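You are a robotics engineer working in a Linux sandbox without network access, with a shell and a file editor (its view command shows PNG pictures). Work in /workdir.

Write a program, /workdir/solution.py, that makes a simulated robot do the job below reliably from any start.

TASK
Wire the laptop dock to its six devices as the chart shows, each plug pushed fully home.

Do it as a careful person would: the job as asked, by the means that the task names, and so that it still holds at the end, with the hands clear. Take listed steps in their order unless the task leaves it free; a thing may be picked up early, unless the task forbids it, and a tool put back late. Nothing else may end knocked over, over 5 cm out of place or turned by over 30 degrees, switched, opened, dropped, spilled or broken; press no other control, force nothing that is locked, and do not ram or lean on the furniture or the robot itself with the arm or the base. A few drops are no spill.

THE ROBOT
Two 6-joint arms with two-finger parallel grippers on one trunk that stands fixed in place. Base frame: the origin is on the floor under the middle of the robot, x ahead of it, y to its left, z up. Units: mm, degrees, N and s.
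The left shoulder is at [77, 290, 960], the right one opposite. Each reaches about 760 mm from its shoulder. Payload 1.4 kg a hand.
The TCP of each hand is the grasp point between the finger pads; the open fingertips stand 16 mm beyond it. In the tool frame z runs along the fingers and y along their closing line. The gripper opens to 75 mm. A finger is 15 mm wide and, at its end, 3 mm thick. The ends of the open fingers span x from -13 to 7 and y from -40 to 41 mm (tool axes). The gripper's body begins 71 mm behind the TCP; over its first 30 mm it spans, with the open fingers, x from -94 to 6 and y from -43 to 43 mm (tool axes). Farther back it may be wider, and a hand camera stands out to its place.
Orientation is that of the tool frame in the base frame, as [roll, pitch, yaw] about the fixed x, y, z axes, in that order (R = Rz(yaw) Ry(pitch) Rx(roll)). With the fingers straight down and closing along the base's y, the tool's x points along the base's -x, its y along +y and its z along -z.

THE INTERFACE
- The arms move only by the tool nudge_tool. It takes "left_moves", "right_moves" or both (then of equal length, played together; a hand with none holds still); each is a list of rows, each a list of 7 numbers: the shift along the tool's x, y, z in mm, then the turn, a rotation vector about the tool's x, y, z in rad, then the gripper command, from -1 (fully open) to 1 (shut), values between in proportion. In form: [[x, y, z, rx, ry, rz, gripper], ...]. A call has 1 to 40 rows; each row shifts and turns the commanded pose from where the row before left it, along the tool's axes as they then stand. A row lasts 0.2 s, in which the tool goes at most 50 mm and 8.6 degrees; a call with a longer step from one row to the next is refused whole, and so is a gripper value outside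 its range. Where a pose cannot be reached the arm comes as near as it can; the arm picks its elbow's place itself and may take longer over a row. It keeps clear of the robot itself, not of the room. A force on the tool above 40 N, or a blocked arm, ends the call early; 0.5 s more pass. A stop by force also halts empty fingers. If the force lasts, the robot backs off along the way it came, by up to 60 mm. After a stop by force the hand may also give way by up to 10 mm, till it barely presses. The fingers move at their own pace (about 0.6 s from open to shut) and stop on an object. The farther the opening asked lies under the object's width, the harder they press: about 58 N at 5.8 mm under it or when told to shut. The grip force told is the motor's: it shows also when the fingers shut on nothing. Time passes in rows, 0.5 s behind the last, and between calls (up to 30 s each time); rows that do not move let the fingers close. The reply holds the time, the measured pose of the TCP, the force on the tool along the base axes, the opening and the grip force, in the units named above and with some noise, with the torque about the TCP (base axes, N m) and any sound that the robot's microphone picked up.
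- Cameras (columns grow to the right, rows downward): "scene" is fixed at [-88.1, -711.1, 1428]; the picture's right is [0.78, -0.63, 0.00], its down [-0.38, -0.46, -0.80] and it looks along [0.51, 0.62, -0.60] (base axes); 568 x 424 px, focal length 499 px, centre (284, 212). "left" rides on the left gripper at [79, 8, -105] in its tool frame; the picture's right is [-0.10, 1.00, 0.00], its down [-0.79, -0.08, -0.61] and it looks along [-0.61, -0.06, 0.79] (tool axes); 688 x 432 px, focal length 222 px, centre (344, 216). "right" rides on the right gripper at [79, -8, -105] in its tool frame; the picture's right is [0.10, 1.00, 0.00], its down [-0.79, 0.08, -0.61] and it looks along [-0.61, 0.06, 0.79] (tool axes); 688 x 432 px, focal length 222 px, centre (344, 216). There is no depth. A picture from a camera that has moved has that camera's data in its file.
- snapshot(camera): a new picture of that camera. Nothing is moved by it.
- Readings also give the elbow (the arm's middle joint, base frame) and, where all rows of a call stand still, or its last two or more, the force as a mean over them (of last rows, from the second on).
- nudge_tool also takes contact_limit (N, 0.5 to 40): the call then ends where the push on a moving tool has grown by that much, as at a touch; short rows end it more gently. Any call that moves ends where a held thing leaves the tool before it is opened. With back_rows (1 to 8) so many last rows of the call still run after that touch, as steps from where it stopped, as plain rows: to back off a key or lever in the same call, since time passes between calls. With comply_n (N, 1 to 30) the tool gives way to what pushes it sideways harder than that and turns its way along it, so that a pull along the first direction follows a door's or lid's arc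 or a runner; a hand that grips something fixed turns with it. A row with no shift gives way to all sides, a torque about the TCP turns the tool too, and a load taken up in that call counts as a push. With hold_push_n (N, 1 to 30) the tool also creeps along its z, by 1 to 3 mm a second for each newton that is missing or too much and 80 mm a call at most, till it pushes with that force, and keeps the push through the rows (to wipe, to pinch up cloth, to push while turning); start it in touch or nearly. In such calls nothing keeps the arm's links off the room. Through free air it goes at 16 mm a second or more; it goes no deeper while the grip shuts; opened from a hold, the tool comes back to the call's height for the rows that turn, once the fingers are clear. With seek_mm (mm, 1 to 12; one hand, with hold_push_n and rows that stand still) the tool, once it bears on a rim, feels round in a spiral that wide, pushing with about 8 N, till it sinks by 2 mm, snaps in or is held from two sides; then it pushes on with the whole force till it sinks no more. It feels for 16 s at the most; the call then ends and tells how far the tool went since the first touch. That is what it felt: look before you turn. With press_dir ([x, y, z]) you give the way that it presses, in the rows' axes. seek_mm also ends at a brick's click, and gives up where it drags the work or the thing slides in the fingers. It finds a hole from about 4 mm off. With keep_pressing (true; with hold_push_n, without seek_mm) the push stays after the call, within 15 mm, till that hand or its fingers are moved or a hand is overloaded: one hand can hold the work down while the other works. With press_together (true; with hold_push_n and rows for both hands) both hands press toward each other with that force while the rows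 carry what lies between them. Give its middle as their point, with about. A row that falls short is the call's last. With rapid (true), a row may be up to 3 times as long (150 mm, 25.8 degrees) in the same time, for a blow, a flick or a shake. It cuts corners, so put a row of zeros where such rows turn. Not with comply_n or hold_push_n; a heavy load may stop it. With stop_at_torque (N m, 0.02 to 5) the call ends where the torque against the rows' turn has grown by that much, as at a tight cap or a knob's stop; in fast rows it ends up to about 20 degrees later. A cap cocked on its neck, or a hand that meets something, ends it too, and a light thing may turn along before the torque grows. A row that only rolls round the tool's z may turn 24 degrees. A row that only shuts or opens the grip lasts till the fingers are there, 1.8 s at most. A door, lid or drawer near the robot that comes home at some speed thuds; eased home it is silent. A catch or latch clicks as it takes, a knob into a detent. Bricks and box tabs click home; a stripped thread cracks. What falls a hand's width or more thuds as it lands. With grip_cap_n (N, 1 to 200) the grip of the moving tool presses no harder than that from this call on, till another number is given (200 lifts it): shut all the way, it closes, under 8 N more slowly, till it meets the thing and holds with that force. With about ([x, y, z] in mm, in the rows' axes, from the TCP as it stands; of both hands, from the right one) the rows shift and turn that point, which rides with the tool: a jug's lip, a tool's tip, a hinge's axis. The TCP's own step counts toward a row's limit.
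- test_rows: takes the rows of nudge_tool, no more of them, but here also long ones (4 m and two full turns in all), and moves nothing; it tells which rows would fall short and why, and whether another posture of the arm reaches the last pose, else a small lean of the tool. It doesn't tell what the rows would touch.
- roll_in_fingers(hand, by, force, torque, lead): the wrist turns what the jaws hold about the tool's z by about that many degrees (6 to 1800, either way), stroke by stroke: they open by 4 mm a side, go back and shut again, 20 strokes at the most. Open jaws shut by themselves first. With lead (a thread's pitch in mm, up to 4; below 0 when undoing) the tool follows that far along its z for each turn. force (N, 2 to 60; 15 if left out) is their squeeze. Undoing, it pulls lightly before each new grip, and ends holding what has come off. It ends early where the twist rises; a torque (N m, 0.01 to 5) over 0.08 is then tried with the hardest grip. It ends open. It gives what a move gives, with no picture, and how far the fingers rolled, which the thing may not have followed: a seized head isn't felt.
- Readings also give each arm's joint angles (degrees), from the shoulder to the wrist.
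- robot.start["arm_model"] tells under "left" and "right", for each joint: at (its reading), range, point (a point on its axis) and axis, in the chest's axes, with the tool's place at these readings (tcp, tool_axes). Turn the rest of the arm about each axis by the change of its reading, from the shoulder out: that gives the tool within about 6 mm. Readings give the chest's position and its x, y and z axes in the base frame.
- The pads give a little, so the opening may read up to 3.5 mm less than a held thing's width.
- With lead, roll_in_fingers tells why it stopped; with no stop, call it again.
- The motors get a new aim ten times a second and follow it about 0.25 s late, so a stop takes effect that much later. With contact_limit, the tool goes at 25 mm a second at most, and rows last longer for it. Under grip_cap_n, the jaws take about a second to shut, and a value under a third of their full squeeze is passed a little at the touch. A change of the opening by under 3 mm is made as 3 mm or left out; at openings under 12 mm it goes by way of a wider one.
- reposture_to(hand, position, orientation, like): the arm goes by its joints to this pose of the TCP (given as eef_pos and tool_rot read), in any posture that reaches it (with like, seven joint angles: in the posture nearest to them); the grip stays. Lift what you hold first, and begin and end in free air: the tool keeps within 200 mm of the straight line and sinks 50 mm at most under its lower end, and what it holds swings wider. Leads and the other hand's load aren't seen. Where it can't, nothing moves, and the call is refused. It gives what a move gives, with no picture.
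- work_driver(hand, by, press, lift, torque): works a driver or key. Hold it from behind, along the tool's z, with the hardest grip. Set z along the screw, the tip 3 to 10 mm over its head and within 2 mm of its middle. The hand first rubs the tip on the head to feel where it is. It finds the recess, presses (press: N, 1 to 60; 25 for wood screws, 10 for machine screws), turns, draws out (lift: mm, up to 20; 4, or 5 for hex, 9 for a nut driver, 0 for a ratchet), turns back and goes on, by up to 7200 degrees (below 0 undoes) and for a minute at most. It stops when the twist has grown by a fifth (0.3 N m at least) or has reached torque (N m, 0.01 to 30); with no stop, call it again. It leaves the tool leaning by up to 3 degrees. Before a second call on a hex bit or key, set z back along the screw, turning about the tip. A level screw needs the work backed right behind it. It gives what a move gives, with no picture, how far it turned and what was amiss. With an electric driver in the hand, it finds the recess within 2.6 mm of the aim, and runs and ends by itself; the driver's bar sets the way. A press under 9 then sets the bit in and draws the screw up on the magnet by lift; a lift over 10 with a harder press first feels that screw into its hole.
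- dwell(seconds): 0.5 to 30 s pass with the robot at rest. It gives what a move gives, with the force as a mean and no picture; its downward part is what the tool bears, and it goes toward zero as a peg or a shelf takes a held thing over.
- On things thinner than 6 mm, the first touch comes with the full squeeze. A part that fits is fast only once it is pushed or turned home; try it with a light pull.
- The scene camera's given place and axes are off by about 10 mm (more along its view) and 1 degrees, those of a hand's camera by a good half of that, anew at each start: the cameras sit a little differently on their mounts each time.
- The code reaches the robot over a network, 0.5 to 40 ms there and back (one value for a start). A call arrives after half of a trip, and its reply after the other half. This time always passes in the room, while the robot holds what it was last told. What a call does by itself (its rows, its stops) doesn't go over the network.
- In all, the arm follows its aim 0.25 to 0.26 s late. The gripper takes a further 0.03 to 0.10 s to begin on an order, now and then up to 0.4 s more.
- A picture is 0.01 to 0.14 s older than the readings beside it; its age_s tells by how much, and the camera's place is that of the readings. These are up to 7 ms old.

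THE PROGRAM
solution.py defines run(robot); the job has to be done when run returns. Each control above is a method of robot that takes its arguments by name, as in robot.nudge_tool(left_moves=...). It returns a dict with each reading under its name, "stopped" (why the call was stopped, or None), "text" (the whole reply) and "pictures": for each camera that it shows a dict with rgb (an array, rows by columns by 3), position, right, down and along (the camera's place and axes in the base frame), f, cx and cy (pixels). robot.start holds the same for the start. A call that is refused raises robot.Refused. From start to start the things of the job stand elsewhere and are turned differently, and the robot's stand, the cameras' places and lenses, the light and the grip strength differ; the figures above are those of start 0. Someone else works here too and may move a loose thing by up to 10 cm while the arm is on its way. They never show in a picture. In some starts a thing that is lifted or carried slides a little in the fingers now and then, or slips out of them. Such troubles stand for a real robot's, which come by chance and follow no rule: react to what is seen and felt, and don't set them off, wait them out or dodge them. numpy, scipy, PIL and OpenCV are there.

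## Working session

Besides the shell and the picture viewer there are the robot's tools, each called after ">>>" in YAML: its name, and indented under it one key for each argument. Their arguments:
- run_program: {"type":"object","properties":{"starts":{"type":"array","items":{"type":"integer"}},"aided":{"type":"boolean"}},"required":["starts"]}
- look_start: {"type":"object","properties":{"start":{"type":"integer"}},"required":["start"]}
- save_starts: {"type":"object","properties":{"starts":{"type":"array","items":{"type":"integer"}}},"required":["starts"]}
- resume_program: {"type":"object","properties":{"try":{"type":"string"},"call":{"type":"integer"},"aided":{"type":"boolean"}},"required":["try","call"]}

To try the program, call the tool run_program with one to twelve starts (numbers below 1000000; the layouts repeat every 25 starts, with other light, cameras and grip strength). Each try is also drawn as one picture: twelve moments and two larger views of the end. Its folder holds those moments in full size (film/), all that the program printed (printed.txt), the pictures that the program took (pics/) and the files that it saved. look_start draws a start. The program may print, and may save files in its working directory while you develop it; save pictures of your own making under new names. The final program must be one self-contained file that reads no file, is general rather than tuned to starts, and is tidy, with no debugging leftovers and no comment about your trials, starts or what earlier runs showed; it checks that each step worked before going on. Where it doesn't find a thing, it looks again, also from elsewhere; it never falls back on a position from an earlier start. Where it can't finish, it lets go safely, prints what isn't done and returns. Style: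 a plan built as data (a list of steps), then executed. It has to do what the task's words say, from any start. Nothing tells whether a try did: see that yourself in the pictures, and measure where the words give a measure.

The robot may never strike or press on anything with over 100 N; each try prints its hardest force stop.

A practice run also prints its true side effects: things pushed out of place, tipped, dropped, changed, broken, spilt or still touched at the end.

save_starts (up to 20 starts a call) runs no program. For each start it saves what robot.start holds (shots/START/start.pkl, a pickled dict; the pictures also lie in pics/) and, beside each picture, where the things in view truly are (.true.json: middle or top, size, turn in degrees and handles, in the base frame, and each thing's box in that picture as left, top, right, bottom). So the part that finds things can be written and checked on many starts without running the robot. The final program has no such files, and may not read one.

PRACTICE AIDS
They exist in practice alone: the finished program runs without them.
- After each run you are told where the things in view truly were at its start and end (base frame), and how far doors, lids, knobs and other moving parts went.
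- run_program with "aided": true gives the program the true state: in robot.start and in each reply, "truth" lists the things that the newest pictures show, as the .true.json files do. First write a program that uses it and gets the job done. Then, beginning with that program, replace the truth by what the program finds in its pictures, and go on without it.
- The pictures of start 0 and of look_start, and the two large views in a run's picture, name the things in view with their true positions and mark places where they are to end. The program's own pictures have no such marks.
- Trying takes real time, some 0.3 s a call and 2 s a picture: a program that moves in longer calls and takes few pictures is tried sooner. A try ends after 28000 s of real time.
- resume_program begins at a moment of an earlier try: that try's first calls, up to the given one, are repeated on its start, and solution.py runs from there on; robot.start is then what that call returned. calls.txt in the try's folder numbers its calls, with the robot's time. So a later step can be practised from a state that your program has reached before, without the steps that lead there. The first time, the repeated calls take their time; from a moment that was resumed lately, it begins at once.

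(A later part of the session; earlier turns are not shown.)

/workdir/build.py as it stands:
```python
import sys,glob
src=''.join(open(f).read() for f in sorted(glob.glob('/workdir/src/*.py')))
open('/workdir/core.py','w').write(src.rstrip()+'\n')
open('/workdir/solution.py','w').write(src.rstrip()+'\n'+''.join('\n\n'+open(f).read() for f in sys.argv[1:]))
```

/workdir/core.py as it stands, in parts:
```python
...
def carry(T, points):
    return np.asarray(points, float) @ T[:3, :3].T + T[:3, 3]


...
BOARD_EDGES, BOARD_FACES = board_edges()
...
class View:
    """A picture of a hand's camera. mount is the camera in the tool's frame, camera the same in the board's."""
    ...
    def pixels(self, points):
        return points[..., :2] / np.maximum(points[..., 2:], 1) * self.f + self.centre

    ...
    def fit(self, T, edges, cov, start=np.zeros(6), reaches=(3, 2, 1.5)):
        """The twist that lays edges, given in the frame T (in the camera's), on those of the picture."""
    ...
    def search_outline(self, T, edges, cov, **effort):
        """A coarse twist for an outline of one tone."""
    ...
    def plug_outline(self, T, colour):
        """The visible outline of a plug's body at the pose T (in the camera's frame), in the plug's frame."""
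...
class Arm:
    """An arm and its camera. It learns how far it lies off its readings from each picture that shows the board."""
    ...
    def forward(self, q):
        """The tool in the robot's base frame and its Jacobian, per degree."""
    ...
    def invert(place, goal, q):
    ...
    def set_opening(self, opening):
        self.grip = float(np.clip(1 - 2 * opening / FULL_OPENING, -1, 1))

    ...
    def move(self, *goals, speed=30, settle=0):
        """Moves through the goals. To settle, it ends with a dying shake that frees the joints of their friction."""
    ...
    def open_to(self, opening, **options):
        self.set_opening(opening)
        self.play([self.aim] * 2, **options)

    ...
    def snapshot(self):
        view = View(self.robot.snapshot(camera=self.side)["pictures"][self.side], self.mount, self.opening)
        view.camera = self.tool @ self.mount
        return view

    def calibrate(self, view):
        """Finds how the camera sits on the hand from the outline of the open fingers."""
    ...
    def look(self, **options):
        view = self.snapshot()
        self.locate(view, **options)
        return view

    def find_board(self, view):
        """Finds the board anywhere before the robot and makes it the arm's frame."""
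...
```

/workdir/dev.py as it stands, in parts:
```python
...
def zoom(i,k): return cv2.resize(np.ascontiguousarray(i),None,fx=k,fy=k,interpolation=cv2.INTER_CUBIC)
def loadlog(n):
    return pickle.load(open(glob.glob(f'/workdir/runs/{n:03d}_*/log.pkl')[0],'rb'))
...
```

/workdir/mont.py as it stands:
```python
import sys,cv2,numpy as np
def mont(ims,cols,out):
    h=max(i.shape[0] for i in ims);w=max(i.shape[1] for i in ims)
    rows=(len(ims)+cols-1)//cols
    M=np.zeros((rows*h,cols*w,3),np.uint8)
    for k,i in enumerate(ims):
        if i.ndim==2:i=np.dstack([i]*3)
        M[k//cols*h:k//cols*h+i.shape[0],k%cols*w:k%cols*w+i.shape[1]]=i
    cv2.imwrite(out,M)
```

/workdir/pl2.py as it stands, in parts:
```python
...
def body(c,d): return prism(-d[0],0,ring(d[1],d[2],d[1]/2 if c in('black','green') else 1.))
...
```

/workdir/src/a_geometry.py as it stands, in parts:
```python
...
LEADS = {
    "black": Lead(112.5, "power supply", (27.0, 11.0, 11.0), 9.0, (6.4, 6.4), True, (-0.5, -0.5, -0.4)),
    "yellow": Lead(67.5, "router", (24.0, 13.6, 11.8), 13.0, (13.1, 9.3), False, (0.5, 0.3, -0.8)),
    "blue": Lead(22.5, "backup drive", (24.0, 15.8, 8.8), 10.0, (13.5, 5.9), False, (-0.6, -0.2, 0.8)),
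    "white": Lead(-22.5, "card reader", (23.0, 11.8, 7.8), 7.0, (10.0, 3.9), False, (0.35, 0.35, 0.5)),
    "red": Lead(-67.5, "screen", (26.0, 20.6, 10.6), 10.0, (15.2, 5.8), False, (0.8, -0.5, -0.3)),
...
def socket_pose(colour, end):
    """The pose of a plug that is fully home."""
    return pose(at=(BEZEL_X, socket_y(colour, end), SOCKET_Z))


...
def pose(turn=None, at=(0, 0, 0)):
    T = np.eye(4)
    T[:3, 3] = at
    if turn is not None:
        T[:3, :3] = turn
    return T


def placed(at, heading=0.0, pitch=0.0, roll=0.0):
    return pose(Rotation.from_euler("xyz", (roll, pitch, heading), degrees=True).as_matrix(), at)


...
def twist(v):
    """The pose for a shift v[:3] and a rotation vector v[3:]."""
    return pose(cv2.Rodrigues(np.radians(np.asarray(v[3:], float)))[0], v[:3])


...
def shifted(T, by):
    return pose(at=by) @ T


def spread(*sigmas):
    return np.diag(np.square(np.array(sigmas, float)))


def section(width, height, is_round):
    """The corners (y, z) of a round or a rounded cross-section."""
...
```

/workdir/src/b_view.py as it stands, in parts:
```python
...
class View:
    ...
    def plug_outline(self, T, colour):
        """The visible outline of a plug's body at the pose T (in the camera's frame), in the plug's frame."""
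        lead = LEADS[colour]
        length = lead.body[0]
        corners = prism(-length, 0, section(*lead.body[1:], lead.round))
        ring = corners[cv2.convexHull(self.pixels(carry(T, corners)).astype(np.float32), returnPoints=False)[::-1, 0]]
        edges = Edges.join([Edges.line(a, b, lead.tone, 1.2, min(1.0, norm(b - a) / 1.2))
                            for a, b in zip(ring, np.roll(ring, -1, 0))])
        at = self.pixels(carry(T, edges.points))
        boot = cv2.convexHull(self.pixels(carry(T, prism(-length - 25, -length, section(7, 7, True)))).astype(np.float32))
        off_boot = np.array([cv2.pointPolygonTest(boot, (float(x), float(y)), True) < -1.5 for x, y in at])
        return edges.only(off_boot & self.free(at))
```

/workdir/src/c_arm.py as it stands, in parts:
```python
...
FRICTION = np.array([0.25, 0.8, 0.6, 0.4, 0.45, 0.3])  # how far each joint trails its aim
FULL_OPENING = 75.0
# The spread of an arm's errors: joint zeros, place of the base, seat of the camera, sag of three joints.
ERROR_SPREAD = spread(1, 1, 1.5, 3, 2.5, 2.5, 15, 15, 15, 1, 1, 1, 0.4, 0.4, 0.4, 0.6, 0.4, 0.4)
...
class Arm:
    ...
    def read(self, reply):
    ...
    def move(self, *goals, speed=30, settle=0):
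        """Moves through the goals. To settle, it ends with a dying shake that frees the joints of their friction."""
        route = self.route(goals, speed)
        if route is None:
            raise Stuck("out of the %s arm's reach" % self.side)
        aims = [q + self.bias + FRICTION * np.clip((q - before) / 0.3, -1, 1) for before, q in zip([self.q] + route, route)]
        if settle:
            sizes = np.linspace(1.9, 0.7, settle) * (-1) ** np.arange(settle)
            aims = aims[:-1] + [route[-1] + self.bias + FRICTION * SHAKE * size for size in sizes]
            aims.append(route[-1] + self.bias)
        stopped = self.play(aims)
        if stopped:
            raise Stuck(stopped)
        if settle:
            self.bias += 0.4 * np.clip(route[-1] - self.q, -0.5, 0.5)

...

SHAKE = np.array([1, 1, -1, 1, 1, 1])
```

View /workdir/v/a.png

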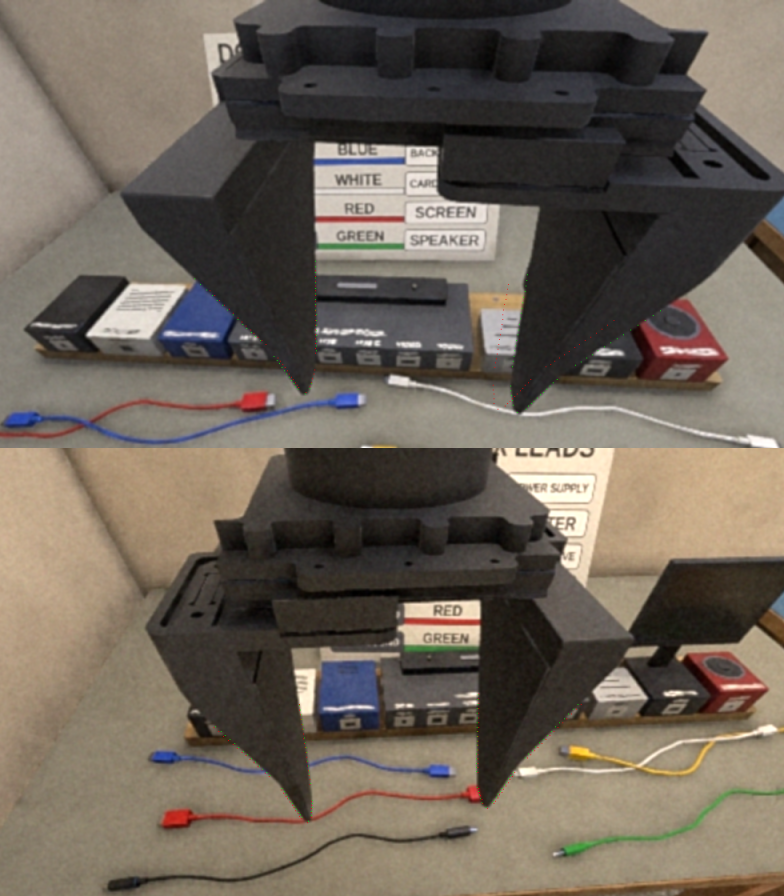

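```bash
cd /workdir && python3 - <<'E'
import re
s=open('src/c_arm.py').read()
s=s.replace("\n\nSHAKE = np.array([1, 1, -1, 1, 1, 1])\n","")
s=s.replace("FULL_OPENING = 75.0\n","SHAKE = FRICTION * (1, 1, -1, 1, 1, 1)\nFULL_OPENING = 75.0\n").replace("FRICTION * SHAKE * size","SHAKE * size")
open('src/c_arm.py','w').write(s.rstrip()+'\n\n\n')
E
python3 - <<'E'
import json
t=json.load(open('/workdir/shots/0/pics/000_scene.true.json')) if 0 else None
import glob
f=sorted(glob.glob('/workdir/shots/0/pics/*.true.json'));print(f)
for g in f[-1:]:
    d=json.load(open(g));print(type(d))
    for x in (d if isinstance(d,list) else d.get('things',d)): print(x)
E
cat e3.py | head -60; cat runs/005*/calls.txt | head -8; cat runs/004*/printed.txt | head -20
```

```text
['/workdir/shots/0/pics/000_left.true.json', '/workdir/shots/0/pics/000_right.true.json', '/workdir/shots/0/pics/000_scene.true.json']
<class 'dict'>
{'name': 'black lead', 'centre': [385.0, 78.0, 743.0], 'corners': [[370.0, -82.0, 745.0], [400.0, 239.0, 745.0], [400.0, 239.0, 745.0], [370.0, -82.0, 745.0]], 'top_z': 745.0, 'box': [192, 184, 259, 253]}
{'name': 'black plug', 'centre': [402.0, 264.0, 745.0], 'size': [11.0, 11.0, 36.0], 'yaw': -5.0, 'tilt': 90, 'foot_top_z': [740.0, 751.0], 'box': [187, 176, 194, 185]}
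{'name': 'black plug', 'centre': [367.0, -107.0, 745.0], 'size': [11.0, 11.0, 36.0], 'yaw': 175.0, 'tilt': 90, 'foot_top_z': [740.0, 751.0], 'box': [258, 252, 272, 266]}
{'name': 'yellow lead', 'centre': [457.0, -241.0, 744.0], 'corners': [[410.0, -398.0, 746.0], [504.0, -85.0, 746.0], [504.0, -85.0, 746.0], [410.0, -398.0, 746.0]], 'top_z': 746.0, 'box': [308, 228, 388, 335]}
{'name': 'yellow plug', 'centre': [511.0, -61.0, 746.0], 'size': [14.0, 12.0, 37.0], 'yaw': -17.0, 'tilt': 90, 'foot_top_z': [740.0, 752.0], 'box': [299, 216, 310, 229]}
{'name': 'yellow plug', 'centre': [403.0, -422.0, 746.0], 'size': [14.0, 12.0, 37.0], 'yaw': 164.0, 'tilt': 90, 'foot_top_z': [740.0, 752.0], 'box': [387, 334, 406, 356]}
{'name': 'blue lead', 'centre': [471.0, 129.0, 743.0], 'corners': [[465.0, -34.0, 744.0], [465.0, -34.0, 744.0], [476.0, 292.0, 744.0], [476.0, 292.0, 744.0]], 'top_z': 744.0, 'box': [206, 166, 280, 225]}
{'name': 'blue plug', 'centre': [477.0, 316.0, 744.0], 'size': [16.0, 9.0, 34.0], 'yaw': -2.0, 'tilt': 90, 'foot_top_z': [740.0, 749.0], 'box': [197, 159, 208, 167]}
{'name': 'blue plug', 'centre': [464.0, -58.0, 744.0], 'size': [16.0, 9.0, 34.0], 'yaw': 178.0, 'tilt': 90, 'foot_top_z': [740.0, 749.0], 'box': [279, 223, 294, 235]}
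{'name': 'white lead', 'centre': [498.0, -359.0, 743.0], 'corners': [[472.0, -522.0, 744.0], [525.0, -196.0, 744.0], [525.0, -196.0, 744.0], [472.0, -522.0, 744.0]], 'top_z': 744.0, 'box': [351, 250, 471, 363]}
{'name': 'white plug', 'centre': [528.0, -175.0, 744.0], 'size': [12.0, 8.0, 30.0], 'yaw': -9.0, 'tilt': 90, 'foot_top_z': [740.0, 748.0], 'box': [340, 240, 353, 252]}
{'name': 'white plug', 'centre': [469.0, -544.0, 744.0], 'size': [12.0, 8.0, 30.0], 'yaw': 171.0, 'tilt': 90, 'foot_top_z': [740.0, 748.0], 'box': [470, 361, 491, 381]}
{'name': 'red lead', 'centre': [464.0, 212.0, 747.0], 'corners': [[444.0, 51.0, 745.0], [495.0, 369.0, 745.0], [495.0, 369.0, 745.0], [444.0, 51.0, 745.0]], 'top_z': 752.0, 'box': [197, 152, 250, 210]}
{'name': 'red plug', 'centre': [499.0, 394.0, 745.0], 'size': [21.0, 11.0, 36.0], 'yaw': -9.0, 'tilt': 90, 'foot_top_z': [740.0, 751.0], 'box': [191, 144, 200, 153]}
{'name': 'red plug', 'centre': [440.0, 27.0, 745.0], 'size': [21.0, 11.0, 36.0], 'yaw': 171.0, 'tilt': 90, 'foot_top_z': [740.0, 751.0], 'box': [248, 210, 262, 222]}
{'name': 'green lead', 'centre': [436.0, -305.0, 743.0], 'corners': [[459.0, -466.0, 745.0], [459.0, -466.0, 745.0], [412.0, -144.0, 745.0], [412.0, -144.0, 745.0]], 'top_z': 745.0, 'box': [295, 260, 437, 346]}
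def run(robot):
    L, R = Arm(robot, 'left'), Arm(robot, 'right')
    R.go([330, -400, 950], toolR(0, 0))
    D = []
    for A, pos in ((L, [490, 180, 830]), (R, [480, -60, 830])):
        K = Kin(robot.start, A.side)
        A.go(pos, toolR(0, 25), hold=2)
        q0 = K.ik(A.cp, A.cR, A.q[J6]); qc = q0.copy()
        def step(qs, tag, hold=0):
            nonlocal qc
            rows = []
            for q in qs:
                p, Rm, _ = K.fk(q); rows += A.rows(p, Rm); A.cp, A.cR = p, Rm
            qc = np.array(qs[-1])
            r = robot.nudge_tool(**{A.side + '_moves': rows + [[0]*6 + [-1]] * hold}); A.read(r)
            D.append((A.side, tag, qc - q0, K.ik(A.p, A.R, A.q[J6]) - q0, A.q[J6] - q0, A.f, r[A.side + '_wrist_torque'], r['time']))
        sg = np.array([1, 1, -1, 1, 1, 1.])
        for k in list(np.arange(0, 2, .2)) + list(np.arange(2, -2, -.2)) + list(np.arange(-2, 2.01, .2)):
            step([q0 + sg * k], 'ramp')
        rng = np.random.default_rng(1)
        for i in range(14):
            t = q0 + rng.uniform(-1, 1, 6)
            step([t + sg * a * (-1) ** j for j, a in enumerate(np.linspace(2.0, 0, 11))], 'dither')
        for i in range(40):
            step([q0 + rng.uniform(-1.8, 1.8, 6)], 'rand')
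            if i % 8 == 0: step([qc], 'stay', 5)
        A.go([330, 400 if A is L else -400, 950], toolR(0, 0))
    pickle.dump(D, open('log.pkl', 'wb'))
1 2.3 s nudge_tool
2 5.0 s nudge_tool
3 5.8 s nudge_tool
4 6.5 s nudge_tool
5 7.2 s nudge_tool
6 7.9 s nudge_tool
7 8.6 s nudge_tool
8 9.3 s nudge_tool
right t 2.3 cmd [ 330. -400.  950.] err [-4.1  2.5  1.5] [-0.1  0.7 -0.3] q [-17.4  12.4   0.   97.4  70.8  90.3 -17.1] f [-3.2  1.2 -0.6] w 75.1 None
left t 5.0 cmd [450. 300. 880.] err [3.3 0.  5. ] [ 0.19 -0.5   0.17] q [  0.1  20.4   0.  102.4  36.8  90.3   0.2] f [ 0.9 -0.4  1.3] w 75.1 None
left t 6.8 cmd [540. 300. 850.] err [-3.4  0.3  0.7] [ 0.09  0.3  -0.05] q [ 0.  33.1  0.  94.  23.3 90.1 -0.1] f [-3.5 -0.5 -0.3] w 75.1 None
left t 8.3 cmd [560. 290. 815.] err [-3.3 -0.2  1.6] [-0.01  0.22  0.45] q [ -0.6  41.1   0.   88.8  21.9  80.1 -17.6] f [-3.5 -0.2  0.3] w 75.1 None
left t 10.0 cmd [550. 200. 830.] err [-1.   0.7 -5.9] [-0.12  0.93 -0.67] q [11.7 37.3  0.  95.4 13.2 91.5  2.7] f [2.6 0.4 0.1] w 75.1 None
left t 11.9 cmd [550. 200. 830.] err [0.5 2.3 3.7] [-0.32 -0.44 -0.21] q [ 13.1  44.4   0.   77.1  36.6 103.1  30.4] f [-2.4  1.2 -0.7] w 75.1 None
left t 13.8 cmd [540. 100. 830.] err [-0.8  2.4 -6.9] [0.46 0.94 0.33] q [24.3 41.9  0.  87.4 17.9 99.6 13.8] f [ 2.4 -0.8 -1.2] w 75.1 None
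left t 15.9 cmd [540. 100. 860.] err [-0.1 -0.3  5.2] [ 0.17 -0.67  0.11] q [ 22.3  51.6   0.   56.2  52.5  84.5 -16.7] f [-3.8  0.8 -1.2] w 75.1 None
left t 18.1 cmd [530.   0. 830.] err [ 1.3 -0.5  4.6] [-0.45 -0.24 -0.29] q [ 35.2  50.    0.   70.1  27.4 104.9  22.7] f [ 0.4 -1.   0.7] w 75.1 None
left t 19.8 cmd [480.  50. 900.] err [ 1.1 -0.7  2.5] [-0.23 -0.77  0.18] q [30.2 56.1  0.  38.7 75.1 93.7 20.1] f [-3.6  1.3 -1.2] w 75.1 None
left t 22.9 cmd [420. 100. 830.] err [-2.   0.5 -5.3] [0.66 0.86 0.37] q [ 25.8  30.7   0.  101.6  33.4  70.3 -51.2] f [ 2.5 -0.9  0.2] w 75.1 None
left t 28.0 cmd [420. 300. 830.] err [-2.  -1.2  1.8] [-0.27 -0.26 -0.47] q [  4.5  20.8   0.  114.9  32.5 112.1  61.8] f [-2.4 -0.4 -0.8] w 75.1 None
left t 30.8 cmd [420. 200. 900.] err [-3.6  3.5 -7.3] [0.78 1.2  0.54] q [ 17.5   9.3   0.  116.7  26.7  99.2  15.6] f [ 0.3  1.7 -1. ] w 75.1 None
left t 32.9 cmd [330. 400. 950.] err [-1.9 -0.4  1.7] [-0.2 -0.2  0.3] q [-17.9  12.3   0.   97.3  70.2  89.7 -17.5] f [-3.3 -2.2 -1.1] w 75.1 None
right t 34.6 cmd [ 400. -350.  880.] err [-0.7 -2.1 -0.2] [-0.47  0.6  -0.07] q [ -8.9  11.5   0.  115.   34.2  87.5  -8.5] f [ 2.8 -1.9  0.8] w 75.1 None
right t 36.1 cmd [ 470. -370.  830.] err [-0.2  4.2  5.6] [ 0.   -0.61  0.96] q [ -9.5  19.9   0.  120.9   3.6  88.5  -2. ] f [0.1 0.5 1.1] w 75.1 None
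right t 38.0 cmd [ 470. -370.  815.] err [0.5 0.8 1.9] [-0.32 -0.65 -0.4 ] q [-12.9  26.5   0.  113.1  13.7  74.6 -28.9] f [-1.9  0.6 -0.4] w 75.1 None
right t 39.9 cmd [ 480. -280.  830.] err [-1.  -0.4 -5.2] [0.2  0.88 0.46] q [  4.2  23.    0.  118.4   5.1  96.5   9.8] f [ 1.6 -0.2 -0.5] w 75.1 None
right t 41.9 cmd [ 480. -280.  830.] err [-0.2 -0.3  2. ] [ 0.18 -0.37  0.37] q [  5.3  29.    0.  103.2  27.7 105.6  37.2] f [-1.3 -0.4  0. ] w 75.1 None
right t 43.8 cmd [ 500. -180.  830.] err [ 2.8 -1.7  6.8] [ 0.16 -0.63 -0.53] q [ 18.3  28.8   0.  106.3  12.2 105.   22.5] f [0.2 0.7 1.4] w 75.1 None
```

```bash
cd /workdir && cat > xdev.py <<'E'
import pickle, glob, copy
np.set_printoptions(precision=2, suppress=True, linewidth=200)
class Spy:
    def __init__(s, robot, n=0):
        s.r, s.n, s.start, s.Refused, s.log, s.truth = robot, n, robot.start, robot.Refused, [], {}
        s.note(robot.start)
    def note(s, rep):
        s.last_truth = rep.get('truth') or getattr(s, 'last_truth', None)
    def __getattr__(s, k):
        f = getattr(s.r, k)
        def g(**kw):
            rep = f(**kw); s.n += 1; s.note(rep); s.last = rep
            t = rep.get('text', '')
            if k != 'snapshot' and (rep.get('stopped') or 'sound' in t or 'heard' in t or 'click' in t): print('   [call %d]' % s.n, rep.get('stopped'), '|', [l for l in t.split('\n') if not l.startswith(('left_', 'right_', 'chest'))])
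            return rep
        return g
VIEWS = []
def keep(tag, arm, view, **kw):
    VIEWS.append(dict(tag=tag, side=arm.side, rgb=np.clip(view.image, 0, 255).astype(np.uint8), f=view.f, centre=view.centre, mount=view.mount, opening=view.opening, camera=view.camera, located=view.located, q=arm.q, **kw))
def dump():
    pickle.dump(VIEWS, open('log.pkl', 'wb'))
def save(tag, robot, arms, **kw):
    pickle.dump((robot.n, [{k: v for k, v in a.__dict__.items() if k not in ('robot', 'reply')} for a in arms], kw), open('state_%s.pkl' % tag, 'wb')); print('== saved', tag, 'at call', robot.n)
def restore(n, tag, robot):
    k, ds, kw = pickle.load(open(glob.glob('/workdir/runs/%03d_*/state_%s.pkl' % (n, tag))[0], 'rb'))
    robot.n = k; arms = []
    for d in ds:
        a = Arm.__new__(Arm); a.__dict__.update(d); a.robot = robot; arms.append(a)
    return arms, kw
def show(T):
    return '(%.1f %.1f %.1f | r%.1f p%.1f y%.1f)' % (*T[:3, 3], *Rotation.from_matrix(T[:3, :3]).as_euler('xyz', degrees=True))
DOWN = pose(np.diag([-1.0, 1, -1]))
def hand(at, heading=0, tilt=0):
    return placed(at, heading, -tilt) @ DOWN
def showh(T): return show(T @ DOWN)
def grip_on(colour, tilt=30):
    L, W, H = LEADS[colour].body
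    return hand((-L + 2, 0, -H / 2), 0, tilt) @ pose(at=(-5, 0, -16))
def fit_plug(view, T, colour, cov):
    rel = inv(view.camera) @ T
    start, score = view.search_outline(rel, view.plug_outline(rel, colour), cov, tries=400, rounds=10)
    for _ in range(2):
        f = view.fit(rel, view.plug_outline(rel @ twist(start), colour), cov, start); start = f.twist
    return T @ twist(f.twist), f
def fitinfo(v):
    f = v.fit_of_board
    return 'board %s %s' % (v.located, f and '%.2f/%.0f %s' % (f.share, f.count, f.twist))
def begin(robot):
    arms = [Arm(robot, s) for s in ('left', 'right')]
    for A in arms:
        print('calibrate', A.calibrate(View(robot.start['pictures'][A.side], A.mount, A.opening)))
    def park(A): A.move(A.to_board @ hand((330, 400 * A.sign, 950)), speed=45)
    park(arms[1])
    for A in arms:
        A.set_opening(0)
        A.move(A.to_board @ hand((340, 100 * A.sign, 910)), speed=45)
        v = A.snapshot(); print('find', A.find_board(v), fitinfo(v), show(inv(A.to_board))); keep('survey', A, v)
        for at, h, t in (((-120, 200 * A.sign, 120), 0, 20), ((-100, 120 * A.sign, 80), 30 * A.sign, 30), ((-130, 250 * A.sign, 80), -40 * A.sign, 30)):
            A.move(hand(at, h, t), speed=45); v = A.look(); print(fitinfo(v)); keep('cal', A, v)
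        A.move(hand((-130, 250 * A.sign, 150)), speed=45)
        park(A)
    return arms
E
cat > e4.py <<'E'
def run(robot):
    robot = Spy(robot)
    try:
        arms = begin(robot); L, R = arms
        save('begin', robot, arms)
        A, colour = L, 'black'
        lead = LEADS[colour]
        P = placed((402 - 555.5, 264 + 80.5, 5.5), 85) @ pose(at=(18 - 9, 0, 0))
        G = grip_on(colour)
        A.set_opening(34)
        A.move(shifted(P @ G, (0, 0, 120)), shifted(P @ G, (0, 0, 45)), speed=40)
        v = A.look(); P, f = fit_plug(v, P, colour, spread(8, 8, 1.5, 1, 1, 6)); print(fitinfo(v), show(P), f.share, f.count); keep('above', A, v, P=P, colour=colour)
        A.set_opening(24)
        A.move(shifted(P @ G, (0, 0, 16)), speed=15, settle=7)
        v = A.look(); P, f = fit_plug(v, P, colour, spread(3, 3, 1.5, 1, 1, 3)); print(fitinfo(v), show(P), f.share, f.count, 'tool', showh(A.tool), 'want', showh(P @ G)); keep('near', A, v, P=P, colour=colour)
        for dz in (8, 3, 0, -3, -6):
            A.move(shifted(P @ G, (0, 0, dz)), speed=5); print(dz, showh(A.tool), A.force)
        v = A.look(); P, f = fit_plug(v, P, colour, spread(3, 3, 1.5, 1, 1, 3)); print(fitinfo(v), show(P), f.share, f.count, 'tool', showh(A.tool)); keep('down', A, v, P=P, colour=colour)
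        A.open_to(0); print('closed', A.opening, A.reply['left_grip_force'], showh(A.tool)); print(A.reply['text'])
        v = A.look(); P, f = fit_plug(v, P, colour, spread(3, 3, 1.5, 1, 1, 3)); print(fitinfo(v), show(P), f.share, f.count, 'tool', showh(A.tool)); keep('shut', A, v, P=P, colour=colour)
        held = inv(A.tool) @ P; print('held', show(G @ held))
        S = socket_pose(colour, lead.device)
        A.move(shifted(A.tool, (0, 0, 40)), shifted(S @ inv(held), (-50, 0, 10)), shifted(S @ inv(held), (-22, 0, 0)), speed=25, settle=7)
        for i in range(3):
            v = A.look(); P, f = fit_plug(v, A.tool @ held, colour, spread(1.5, .5, .5, .5, 1, .5)); print(fitinfo(v), show(P), f.share, f.count, A.opening); keep('front', A, v, P=P, colour=colour)
            print('held', show(G @ inv(A.tool) @ P))
            A.move(shifted(S @ inv(held), (-lead.nose - 5, 0, 0)), speed=5, settle=9); print(show(A.tool @ held))
        save('front', robot, arms, held=held)
        for x in np.arange(-lead.nose - 3, 12, 2):
            A.move(shifted(S @ inv(held), (x, 0, 0)), speed=3); print(x, show(A.tool @ held), A.force)
        v = A.look(); P, f = fit_plug(v, A.tool @ held, colour, spread(1.5, .5, .5, .5, 1, .5)); print(fitinfo(v), show(P), f.share, f.count, A.opening); keep('in', A, v, P=P, colour=colour)
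    finally:
        dump()
E
python3 build.py xdev.py e4.py
```

```text
(no output)
```

>>> run_program:
  starts: [0]
  aided: true

```text
start 0: the program ran to its end; ended at 68 s after 53 calls; force stops 0; side effects: rig black lead a is still touched; picture: runs/006_start0/film.png
truly, at the start (base frame, mm): black lead middle [385.0, 78.0, 743.0]; black plug middle [402.0, 264.0, 745.0], turned -5.0 degrees; black plug middle [367.0, -107.0, 745.0], turned 175.0 degrees; yellow lead middle [457.0, -241.0, 744.0]; yellow plug middle [511.0, -61.0, 746.0], turned -17.0 degrees; yellow plug middle [403.0, -422.0, 746.0], turned 164.0 degrees; blue lead middle [471.0, 129.0, 743.0]; blue plug middle [477.0, 316.0, 744.0], turned -2.0 degrees; blue plug middle [464.0, -58.0, 744.0], turned 178.0 degrees; white lead middle [498.0, -359.0, 743.0]; white plug middle [528.0, -175.0, 744.0], turned -9.0 degrees; white plug middle [469.0, -544.0, 744.0], turned 171.0 degrees; red lead middle [464.0, 212.0, 747.0]; red plug middle [499.0, 394.0, 745.0], turned -9.0 degrees; red plug middle [440.0, 27.0, 745.0], turned 171.0 degrees; green lead middle [436.0, -305.0, 743.0]
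truly, at the end (base frame, mm): black lead middle [430.0, 157.0, 754.0]; black plug middle [540.0, 275.0, 773.0], turned -91.0 degrees; black plug middle [381.0, -22.0, 745.0], turned 172.0 degrees; yellow lead middle [457.0, -241.0, 744.0]; yellow plug middle [511.0, -61.0, 746.0], turned -17.0 degrees; yellow plug middle [403.0, -422.0, 746.0], turned 164.0 degrees; blue lead middle [471.0, 129.0, 743.0]; blue plug middle [477.0, 316.0, 744.0], turned -2.0 degrees; blue plug middle [464.0, -58.0, 744.0], turned 178.0 degrees; white lead middle [498.0, -359.0, 743.0]; white plug middle [528.0, -175.0, 744.0], turned -9.0 degrees; white plug middle [469.0, -544.0, 744.0], turned 171.0 degrees; red lead middle [464.0, 212.0, 747.0]; red plug middle [499.0, 394.0, 745.0], turned -9.0 degrees; red plug middle [440.0, 27.0, 745.0], turned 171.0 degrees; green lead middle [436.0, -305.0, 743.0]
)
closed 9.9 58.0 (-155.6 325.1 16.7 | r0.3 p-30.3 y84.3)
time: 41.8
left_eef_pos: [401.8, 245.6, 756.8]
left_tool_rot: [-178.9, 31.6, -94.4]
left_ft_force: [-1.9, -1.2, 6.0]
left_mean force: [-1.33, -0.5, 6.28]
left_wrist_torque: [0.04, 0.01, 0.05]
left_gripper_width: 9.9
left_grip_force: 58.0
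left_joint angles: [17.2, 36.8, 0.0, 111.3, 38.4, 121.0, 104.3]
left_elbow: [230.0, 246.9, 1170.9]
right_eef_pos: [317.0, -392.3, 952.0]
right_tool_rot: [177.9, -4.0, -177.7]
right_ft_force: [1.9, -0.2, 1.2]
right_mean force: [1.59, -0.39, 0.34]
right_wrist_torque: [0.0, -0.03, -0.03]
right_gripper_width: 0.0
right_grip_force: 41.0
right_joint angles: [-17.1, 13.7, 0.0, 96.5, 74.3, 89.4, -19.3]
right_elbow: [139.1, -323.9, 1217.0]
left joints allow a turn about the tool's z of: [230.0, -10.0]
chest position: [-0.1, -0.2, 959.9]
chest axes: [[1.0, 0.0, 0.0001], [0.0, 1.0, 0.0001], [-0.0001, -0.0001, 1.0]]
board True 0.86/59 [-0.14  0.28  0.94 -0.06  0.05 -0.02] (-151.8 354.4 4.4 | r0.1 p-0.5 y84.7) 1.0 4.0 tool (-155.5 324.6 16.6 | r0.3 p-30.3 y84.3)
held (1.2 -0.9 -1.4 | r-0.1 p-0.2 y0.2)
board True 0.94/152 [-0.27  0.49  0.36  0.    0.1  -0.05] (-25.4 355.5 28.0 | r-0.1 p0.4 y-0.0) 0.8 4.0 9.9
held (1.2 -0.9 -1.4 | r-0.1 p-0.2 y0.2)
(-14.6 355.0 28.1 | r-0.1 p0.1 y0.1)
board True 0.92/146 [-0.16  0.37  0.03  0.05  0.05  0.05] (-14.5 355.2 28.1 | r-0.1 p0.0 y0.2) 0.0 0.0 9.9
held (1.2 -0.9 -1.4 | r-0.1 p-0.2 y0.2)
(-16.4 354.3 28.1 | r0.1 p0.4 y0.2)
board True 0.93/146 [-0.65  0.37 -0.11  0.07 -0.06 -0.  ] (-16.3 355.2 28.1 | r0.1 p0.3 y0.2) 0.2 1.0 9.9
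held (1.2 -0.9 -1.4 | r-0.1 p-0.2 y0.2)
(-16.0 355.2 28.4 | r0.0 p0.3 y-0.0)
== saved front at call 40
-12.0 (-10.7 354.7 32.5 | r-0.0 p-0.4 y-0.0) [-2.38  0.59  0.1 ]
-10.0 (-9.3 354.6 30.7 | r0.0 p-0.1 y-0.0) [-3.69  0.34  0.9 ]
-8.0 (-7.1 355.4 30.9 | r0.0 p-0.2 y0.1) [-2.8  0.1  0.3]
-6.0 (-7.1 355.1 30.9 | r0.0 p0.1 y0.0) [-2.76  1.2   1.7 ]
-4.0 (-6.5 355.3 30.9 | r0.1 p0.7 y0.0) [-4.39  0.26  1.9 ]
-2.0 (-6.1 355.3 30.8 | r0.1 p0.8 y0.0) [-4.47  0.87  2.1 ]
0.0 (-5.4 355.7 30.7 | r0.0 p1.1 y0.1) [-4.5  -0.03  2.8 ]
2.0 (-5.3 355.5 30.7 | r0.1 p1.3 y0.1) [-5.53 -0.59  3.9 ]
4.0 (-5.1 355.4 30.6 | r0.2 p1.8 y0.1) [-6.87  1.06  4.1 ]
6.0 (-4.7 355.2 30.7 | r0.2 p2.1 y0.1) [-6.6   0.15  4.2 ]
8.0 (-4.3 354.9 31.0 | r0.3 p2.5 y0.0) [-3.78  0.54  4.6 ]
10.0 (-4.2 355.6 30.8 | r0.3 p2.7 y0.1) [-7.21 -0.23  5.  ]
board True 0.87/141 [ 0.35 -0.12  0.54  0.07  0.21  0.04] (-4.7 354.1 31.4 | r0.1 p2.7 y-0.1) 0.0 0.0 9.9
```

```bash
cd /workdir && head -22 runs/006*/printed.txt && cat >> dev.py <<'E'

def asview(d):
    import core
    v=core.View(dict(rgb=d['rgb'],f=d['f'],cx=d['centre'][0]+.5,cy=d['centre'][1]+.5),d['mount'],d['opening']);v.image=d['rgb'].astype(np.float32);v.camera=d['camera'];v.located=d['located'];v.fit_of_board=None;return v
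def crop(v,centre3,items=(),R=45,k=4):
    import core
    Ti=np.linalg.inv(v.camera);u=np.rint(v.pixels(core.carry(Ti,centre3))).astype(int)
    I=cv2.copyMakeBorder(np.clip(v.image[...,::-1]*1.3,0,255).astype(np.uint8),400,400,400,400,0)
    I=zoom(I[400+u[1]-R:400+u[1]+R,400+u[0]-R:400+u[0]+R],k)
    for X,c in items:
        for p in (v.pixels(core.carry(Ti,X))-(u-R)+.5)*k-.5:
            if 0<=p[0]<I.shape[1]-1 and 0<=p[1]<I.shape[0]-1: I[int(p[1]+.5),int(p[0]+.5)]=c
    return I[::-1,::-1].copy()
def tile(ims,n):
    ims=list(ims)
    while len(ims)%n: ims.append(np.zeros_like(ims[0]))
    return np.vstack([np.hstack(ims[i:i+n]) for i in range(0,len(ims),n)])
def label(I,t): cv2.putText(I,str(t),(3,13),0,.45,(0,255,255));return I
E
cat > s1.py <<'E'
from dev import *
from core import *
import sys
ims=[]
for d in loadlog(int(sys.argv[1])):
    if 'P' not in d: continue
    v=asview(d);P=d['P'];E=v.plug_outline(inv(v.camera)@P,d['colour'])
    ims.append(label(crop(v,carry(P,(-8,0,0)),[(carry(P,E.points),(0,255,0)),(BOARD_EDGES.points,(255,0,255))],R=35,k=4),d['tag']))
cv2.imwrite('v/a.png',tile(ims[int(sys.argv[2]) if len(sys.argv)>2 else 0:][:12],4))
E
python3 s1.py 6
```

```text
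calibrate True
calibrate True
find True board True 0.59/26 [ 8.06  1.56 -4.97  1.09  0.49  0.98] (574.2 -107.1 740.0 | r0.0 p0.0 y2.1)
board True 0.97/269 [ 22.4  -10.79  -5.67  -2.1   -0.96  -0.51]
board True 0.98/267 [ 0.11  0.07 -3.69 -0.36 -0.42 -0.47]
board True 0.97/112 [ 1.27  0.18  0.38  0.06 -0.33 -0.72]
find True board True 0.80/68 [ -3.5   -9.9  -18.61   4.48   0.34  -2.69] (585.7 -95.4 740.0 | r0.0 p0.0 y-3.5)
board True 0.90/259 [-0.43  2.33  9.65 -0.34  0.5   0.5 ]
board True 0.96/277 [ 1.59  1.05  1.04  0.14 -0.27 -0.14]
board True 0.89/131 [ 0.38  0.18 -1.19  0.28  0.1   0.24]
== saved begin at call 21
board True 0.93/77 [ 2.14 -0.41  1.42 -0.59  0.16  0.18] (-151.3 353.1 5.1 | r0.0 p-0.1 y84.5) 0.6379310344827587 37.0
board True 0.89/68 [-0.04 -0.04  1.38 -0.29  0.04  0.07] (-152.2 353.9 4.7 | r0.1 p-0.3 y84.6) 0.7068965517241379 41.0 tool (-156.5 324.2 31.0 | r0.5 p-30.0 y84.3) want (-154.9 325.3 15.4 | r0.1 p-30.3 y84.6)
8 (-155.0 325.0 23.7 | r-0.0 p-30.1 y84.6) [ 0.6  -0.02  1.5 ]
3 (-155.1 324.7 17.1 | r0.2 p-30.1 y84.4) [ 0.17 -0.71  1.4 ]
0 (-155.1 324.6 16.7 | r0.2 p-30.2 y84.5) [-1.69  0.36  3.  ]
-3 (-154.8 325.0 16.6 | r0.1 p-30.2 y84.6) [ 0.54 -1.62  4.9 ]
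-6 (-154.9 324.7 16.2 | r0.1 p-30.1 y84.5) [-1.88  0.67  7.2 ]
board True 0.88/60 [-0.49  0.1   1.05 -0.06  0.01  0.02] (-151.6 354.4 4.4 | r0.1 p-0.5 y84.7) 0.6551724137931034 38.0 tool (-155.5 324.5 16.6 | r0.2 p-30.2 y84.4)
closed 9.9 58.0 (-155.6 325.1 16.7 | r0.3 p-30.3 y84.3)
time: 41.8
left_eef_pos: [401.8, 245.6, 756.8]
```

View /workdir/v/a.png

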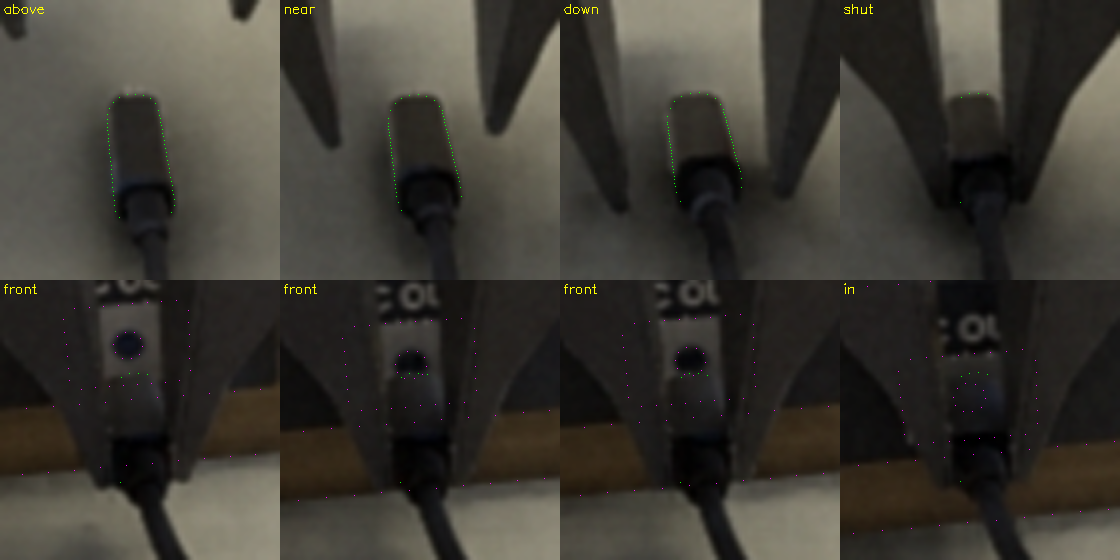

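```bash
cd /workdir && cat > k1.py <<'E'
from dev import *
from core import *
class Rb: pass
r=Rb();r.start=pickle.load(open('shots/0/start.pkl','rb'))
D=loadlog(5)
for side,pos in (('left',(490,180,830)),('right',(480,-60,830))):
    A=Arm(r,side);DOWN=pose(np.diag([-1.,1,-1]));q0=A.invert(A.forward,placed(pos,0,-25)@DOWN,A.q);print(q0)
    X=[];Y=[]
    for s,tag,c,q,_,f,tq,t in D:
        if s!=side: continue
        T,J=A.forward(q0+q);tau=np.degrees(J[:3]).T@np.array(f)/1000+J[3:].T@np.array(tq)
        X.append(c-q);Y.append(tau)
    X=np.array(X);Y=np.array(Y)
    for j in range(6):
        p=np.polyfit(X[:,j],Y[:,j],1);print(j,'Nm/deg %.3f  Nm/rad %.1f off %.2f  res %.3f'%(p[0],np.degrees(p[0]),p[1],np.std(Y[:,j]-np.polyval(p,X[:,j]))),'range %.2f %.2f'%(X[:,j].min(),X[:,j].max()))
E
python3 k1.py
```

```text
[16.68 32.68 98.26 24.98 96.98 15.21]
0 Nm/deg -0.424  Nm/rad -24.3 off 0.01  res 0.214 range -0.41 0.47
1 Nm/deg -0.036  Nm/rad -2.0 off 0.06  res 0.375 range -1.33 1.07
2 Nm/deg -0.948  Nm/rad -54.3 off -0.15  res 0.605 range -1.28 0.71
3 Nm/deg 0.524  Nm/rad 30.0 off -0.02  res 0.471 range -0.58 1.03
4 Nm/deg 0.027  Nm/rad 1.5 off -0.01  res 0.085 range -0.72 1.00
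5 Nm/deg -0.118  Nm/rad -6.8 off 0.00  res 0.046 range -0.61 0.53
[ 31.66  41.44  83.14  33.77 102.81  29.18]
0 Nm/deg -0.464  Nm/rad -26.6 off 0.03  res 0.255 range -0.50 0.53
1 Nm/deg 0.108  Nm/rad 6.2 off 0.08  res 0.446 range -1.35 1.09
2 Nm/deg -0.981  Nm/rad -56.2 off -0.07  res 0.712 range -1.09 0.76
3 Nm/deg 0.381  Nm/rad 21.8 off 0.02  res 0.587 range -0.77 1.15
4 Nm/deg 0.008  Nm/rad 0.5 off -0.01  res 0.099 range -0.90 0.86
5 Nm/deg -0.125  Nm/rad -7.2 off 0.01  res 0.074 range -0.56 0.78
```

```bash
cd /workdir && python3 - <<'E'
s=open('src/a_geometry.py').read()
s=s.replace('(27.0, 11.0, 11.0), 9.0, (6.4, 6.4), True','(27.0, 11.0, 11.0), 9.0, (6.4, 6.4), True')
open('src/a_geometry.py','w').write(s)
s=open('src/b_view.py').read()
s=s.replace("section(*lead.body[1:], lead.round))","section(*lead.body[1:], False))")
open('src/b_view.py','w').write(s)
E
cat >> xdev.py <<'E'
TRACE = []
_play = Arm.play
def play_(s, aims, **o):
    r = _play(s, aims, **o); TRACE.append(dict(side=s.side, aim=np.array(aims[-1]), q=s.q, f=np.array(s.reply[s.side + '_ft_force']), tq=np.array(s.reply[s.side + '_wrist_torque']), t=s.reply['time'], n=s.robot.n, bias=s.bias.copy())); return r
Arm.play = play_
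def dump():
    pickle.dump(VIEWS, open('log.pkl', 'wb')); pickle.dump(TRACE, open('trace.pkl', 'wb'))
E
cat > e5.py <<'E'
def run(robot):
    robot = Spy(robot)
    try:
        arms, kw = restore(6, 'front', robot); L, R = arms; A = L; colour = 'black'; lead = LEADS[colour]
        G = grip_on(colour); held = inv(G) @ pose(at=(1.2, 0, 0)); S = socket_pose(colour, lead.device)
        print(show(A.tool @ held))
        d = (held[:3, :3] @ (1, 0, 0)).tolist()
        rep = robot.nudge_tool(left_moves=[[0] * 6 + [1]] * 3, hold_push_n=25, seek_mm=4, press_dir=d); A.read(rep); print(rep['text']); print(show(A.tool @ held), A.force, A.q - A.aim)
        v = A.look(); print(fitinfo(v), show(A.tool @ held)); keep('in', A, v, P=A.tool @ held, colour=colour)
        for i in range(2):
            rep = robot.nudge_tool(left_moves=[[0] * 6 + [1]] * 3); A.read(rep); print(show(A.tool @ held), A.force, A.q - A.aim)
        rep = robot.nudge_tool(left_moves=[[0] * 6 + [0.3]] * 3); A.read(rep); print(show(A.tool @ held), A.force, A.q - A.aim)
        v = A.look(); print(fitinfo(v), show(A.tool @ held)); keep('open', A, v, P=S, colour=colour)
        A.aim = A.q.copy(); A.set_opening(26)
        A.move(shifted(A.tool, (-10, 0, 30)), settle=9); print(A.q - A.aim)
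        v = A.look(); print(fitinfo(v), show(A.tool @ held)); keep('off', A, v, P=S, colour=colour)
    finally:
        dump()
E
python3 build.py xdev.py e5.py; ls runs
```

```text
003_start0
004_start0
005_start0
006_start0
```

>>> resume_program:
  try: "006_start0"
  call: 40
  aided: true

```text
start 0: the program ran to its end; ended at 80 s after 8 calls; force stops 0; side effects: none; picture: runs/007_start0/film.png
truly, at the start (base frame, mm): black lead middle [385.0, 78.0, 743.0]; black plug middle [402.0, 264.0, 745.0], turned -5.0 degrees; black plug middle [367.0, -107.0, 745.0], turned 175.0 degrees; yellow lead middle [457.0, -241.0, 744.0]; yellow plug middle [511.0, -61.0, 746.0], turned -17.0 degrees; yellow plug middle [403.0, -422.0, 746.0], turned 164.0 degrees; blue lead middle [471.0, 129.0, 743.0]; blue plug middle [477.0, 316.0, 744.0], turned -2.0 degrees; blue plug middle [464.0, -58.0, 744.0], turned 178.0 degrees; white lead middle [498.0, -359.0, 743.0]; white plug middle [528.0, -175.0, 744.0], turned -9.0 degrees; white plug middle [469.0, -544.0, 744.0], turned 171.0 degrees; red lead middle [464.0, 212.0, 747.0]; red plug middle [499.0, 394.0, 745.0], turned -9.0 degrees; red plug middle [440.0, 27.0, 745.0], turned 171.0 degrees; green lead middle [436.0, -305.0, 743.0]
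truly, at the end (base frame, mm): black lead middle [428.0, 156.0, 747.0]; black plug middle [540.0, 274.0, 769.0], turned -86.0 degrees; black plug middle [381.0, -22.0, 745.0], turned 172.0 degrees; yellow lead middle [457.0, -241.0, 744.0]; yellow plug middle [511.0, -61.0, 746.0], turned -17.0 degrees; yellow plug middle [403.0, -422.0, 746.0], turned 164.0 degrees; blue lead middle [471.0, 129.0, 743.0]; blue plug middle [477.0, 316.0, 744.0], turned -2.0 degrees; blue plug middle [464.0, -58.0, 744.0], turned 178.0 degrees; white lead middle [498.0, -359.0, 743.0]; white plug middle [528.0, -175.0, 744.0], turned -9.0 degrees; white plug middle [469.0, -544.0, 744.0], turned 171.0 degrees; red lead middle [464.0, 212.0, 747.0]; red plug middle [499.0, 394.0, 745.0], turned -9.0 degrees; red plug middle [440.0, 27.0, 745.0], turned 171.0 degrees; green lead middle [436.0, -305.0, 743.0]
(-16.0 356.1 29.8 | r0.2 p0.5 y-0.3)
time: 74.0
left_eef_pos: [528.3, 268.1, 791.7]
left_tool_rot: [174.1, 17.1, -179.9]
left_ft_force: [-13.2, 4.4, 2.4]
left_mean force: [-11.76, 1.62, 5.19]
left_wrist_torque: [0.09, 0.01, 0.09]
left_gripper_width: 9.9
left_grip_force: 58.5
left_joint angles: [6.0, 47.4, 0.0, 80.9, 35.3, 97.7, 6.0]
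left_elbow: [272.9, 276.8, 1139.0]
right_eef_pos: [315.3, -393.2, 951.7]
right_tool_rot: [177.8, -4.1, -177.9]
right_ft_force: [1.2, -0.1, 0.2]
right_mean force: [1.45, -0.18, 0.14]
right_wrist_torque: [0.0, -0.01, -0.01]
right_gripper_width: 0.0
right_grip_force: 41.4
right_joint angles: [-17.4, 13.5, 0.0, 96.8, 74.3, 89.3, -19.4]
right_elbow: [138.1, -324.0, 1217.1]
left joints allow a turn about the tool's z of: [120.0, -110.0]
the left tool went since the first touch: [3.8, -2.6, 4.8]
chest position: [-0.2, 0.0, 959.9]
chest axes: [[1.0, 0.0, 0.0002], [0.0, 1.0, -0.0001], [-0.0002, 0.0001, 1.0]]
(-2.3 351.0 32.8 | r5.4 p13.6 y1.9) [-13.03   4.89   2.4 ] [  2.3   11.21 -25.75  28.9    5.09   2.11]
board True 0.84/117 [-1.48  0.3   0.3  -0.4  -0.21 -0.1 ] (-3.3 353.3 32.1 | r5.6 p13.9 y2.1)
(-3.3 353.3 32.0 | r5.6 p14.0 y2.1) [-12.67   3.78   2.8 ] [  2.3   11.24 -25.79  28.92   5.09   2.1 ]
(-3.3 353.3 32.0 | r5.6 p14.0 y2.1) [-13.32   5.     3.1 ] [  2.28  11.24 -25.79  28.92   5.04   2.09]
(9.4 351.2 34.8 | r5.1 p11.2 y2.0) [-11.17   3.62   1.9 ] [  2.33  11.26 -25.92  26.24   4.91   2.12]
board True 0.86/140 [-1.82  0.25  0.75 -0.22 -0.2  -0.06] (8.9 352.1 35.4 | r5.1 p11.2 y2.0)
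[  0.55   0.05  -0.04 -10.93  -3.27   0.5 ]
board True 0.81/163 [ 1.12 -0.03 -0.45  0.15  0.09  0.02] (48.8 327.8 83.6 | r0.3 p-0.0 y-0.2)
```

```bash
cd /workdir && python3 s1.py 7 && python3 - <<'E'
import cv2,glob,numpy as np
a=cv2.imread('v/a.png');f=sorted(glob.glob('runs/007*/film/*'));print(f)
b=cv2.imread(sorted(glob.glob('runs/007*/pics/*left.png'))[-1])[::-1,::-1]
cv2.imwrite('v/a.png',np.vstack([a[:,:840],cv2.resize(b,(840,527))]))
E
```

```text
['runs/007_start0/film/00_0s.png', 'runs/007_start0/film/01_7s.png', 'runs/007_start0/film/02_14s.png', 'runs/007_start0/film/03_23s.png', 'runs/007_start0/film/04_29s.png', 'runs/007_start0/film/05_37s.png', 'runs/007_start0/film/06_42s.png', 'runs/007_start0/film/07_47s.png', 'runs/007_start0/film/08_53s.png', 'runs/007_start0/film/09_74s.png', 'runs/007_start0/film/10_80s.png', 'runs/007_start0/film/11_80s.png']
```

View /workdir/v/a.png

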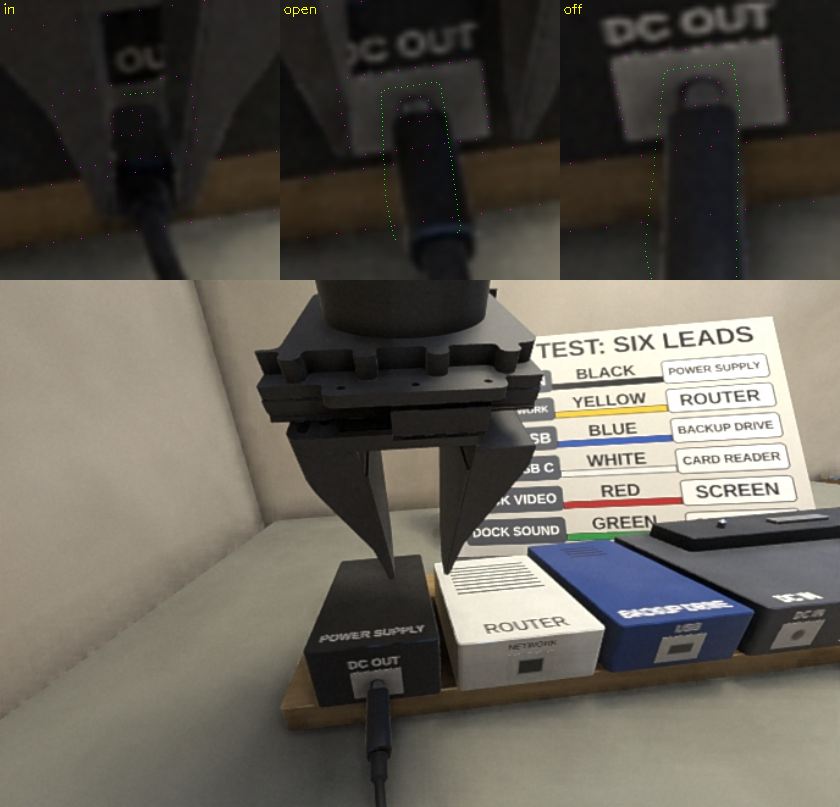

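```bash
cd /workdir && cat > e6.py <<'E'
def run(robot):
    robot = Spy(robot)
    try:
        arms, kw = restore(6, 'front', robot); L, R = arms; A = R
        A.set_opening(0)
        A.move(hand((-100, -240, 100), 0, 30), hand((-40, -270, 25), 0, 30), hand((-22, -270, 22), 0, 30))
        for x in (-15, -10, -5, 0, 10, 20, 30, 40, 50, 40, 30, 20, 10, 0, -10, -25):
            A.move(hand((x, -270, 22 - max(0, x) * .1), 0, 30 + max(0, x) * .25), speed=5); print(x, showh(A.tool), A.force, A.aim - A.q)
        A.move(hand((-40, -270, 40), 0, 30), hand((-200, -270, 40), 0, 10))
        for d in ((0, 0, -20), (0, 0, -35), (0, 0, -50), (0, 0, -70), (0, 15, -70), (0, 30, -70), (0, 0, -70), (0, -15, -70), (0, -30, -70), (0, 0, -70), (0, 0, -40), (0, 0, 30)):
            A.move(hand(np.add((-200, -270, 40), d), 0, 10), speed=5); print(d, showh(A.tool), A.force, A.aim - A.q)
    finally:
        dump()
E
python3 build.py xdev.py e6.py
```

```text
(no output)
```

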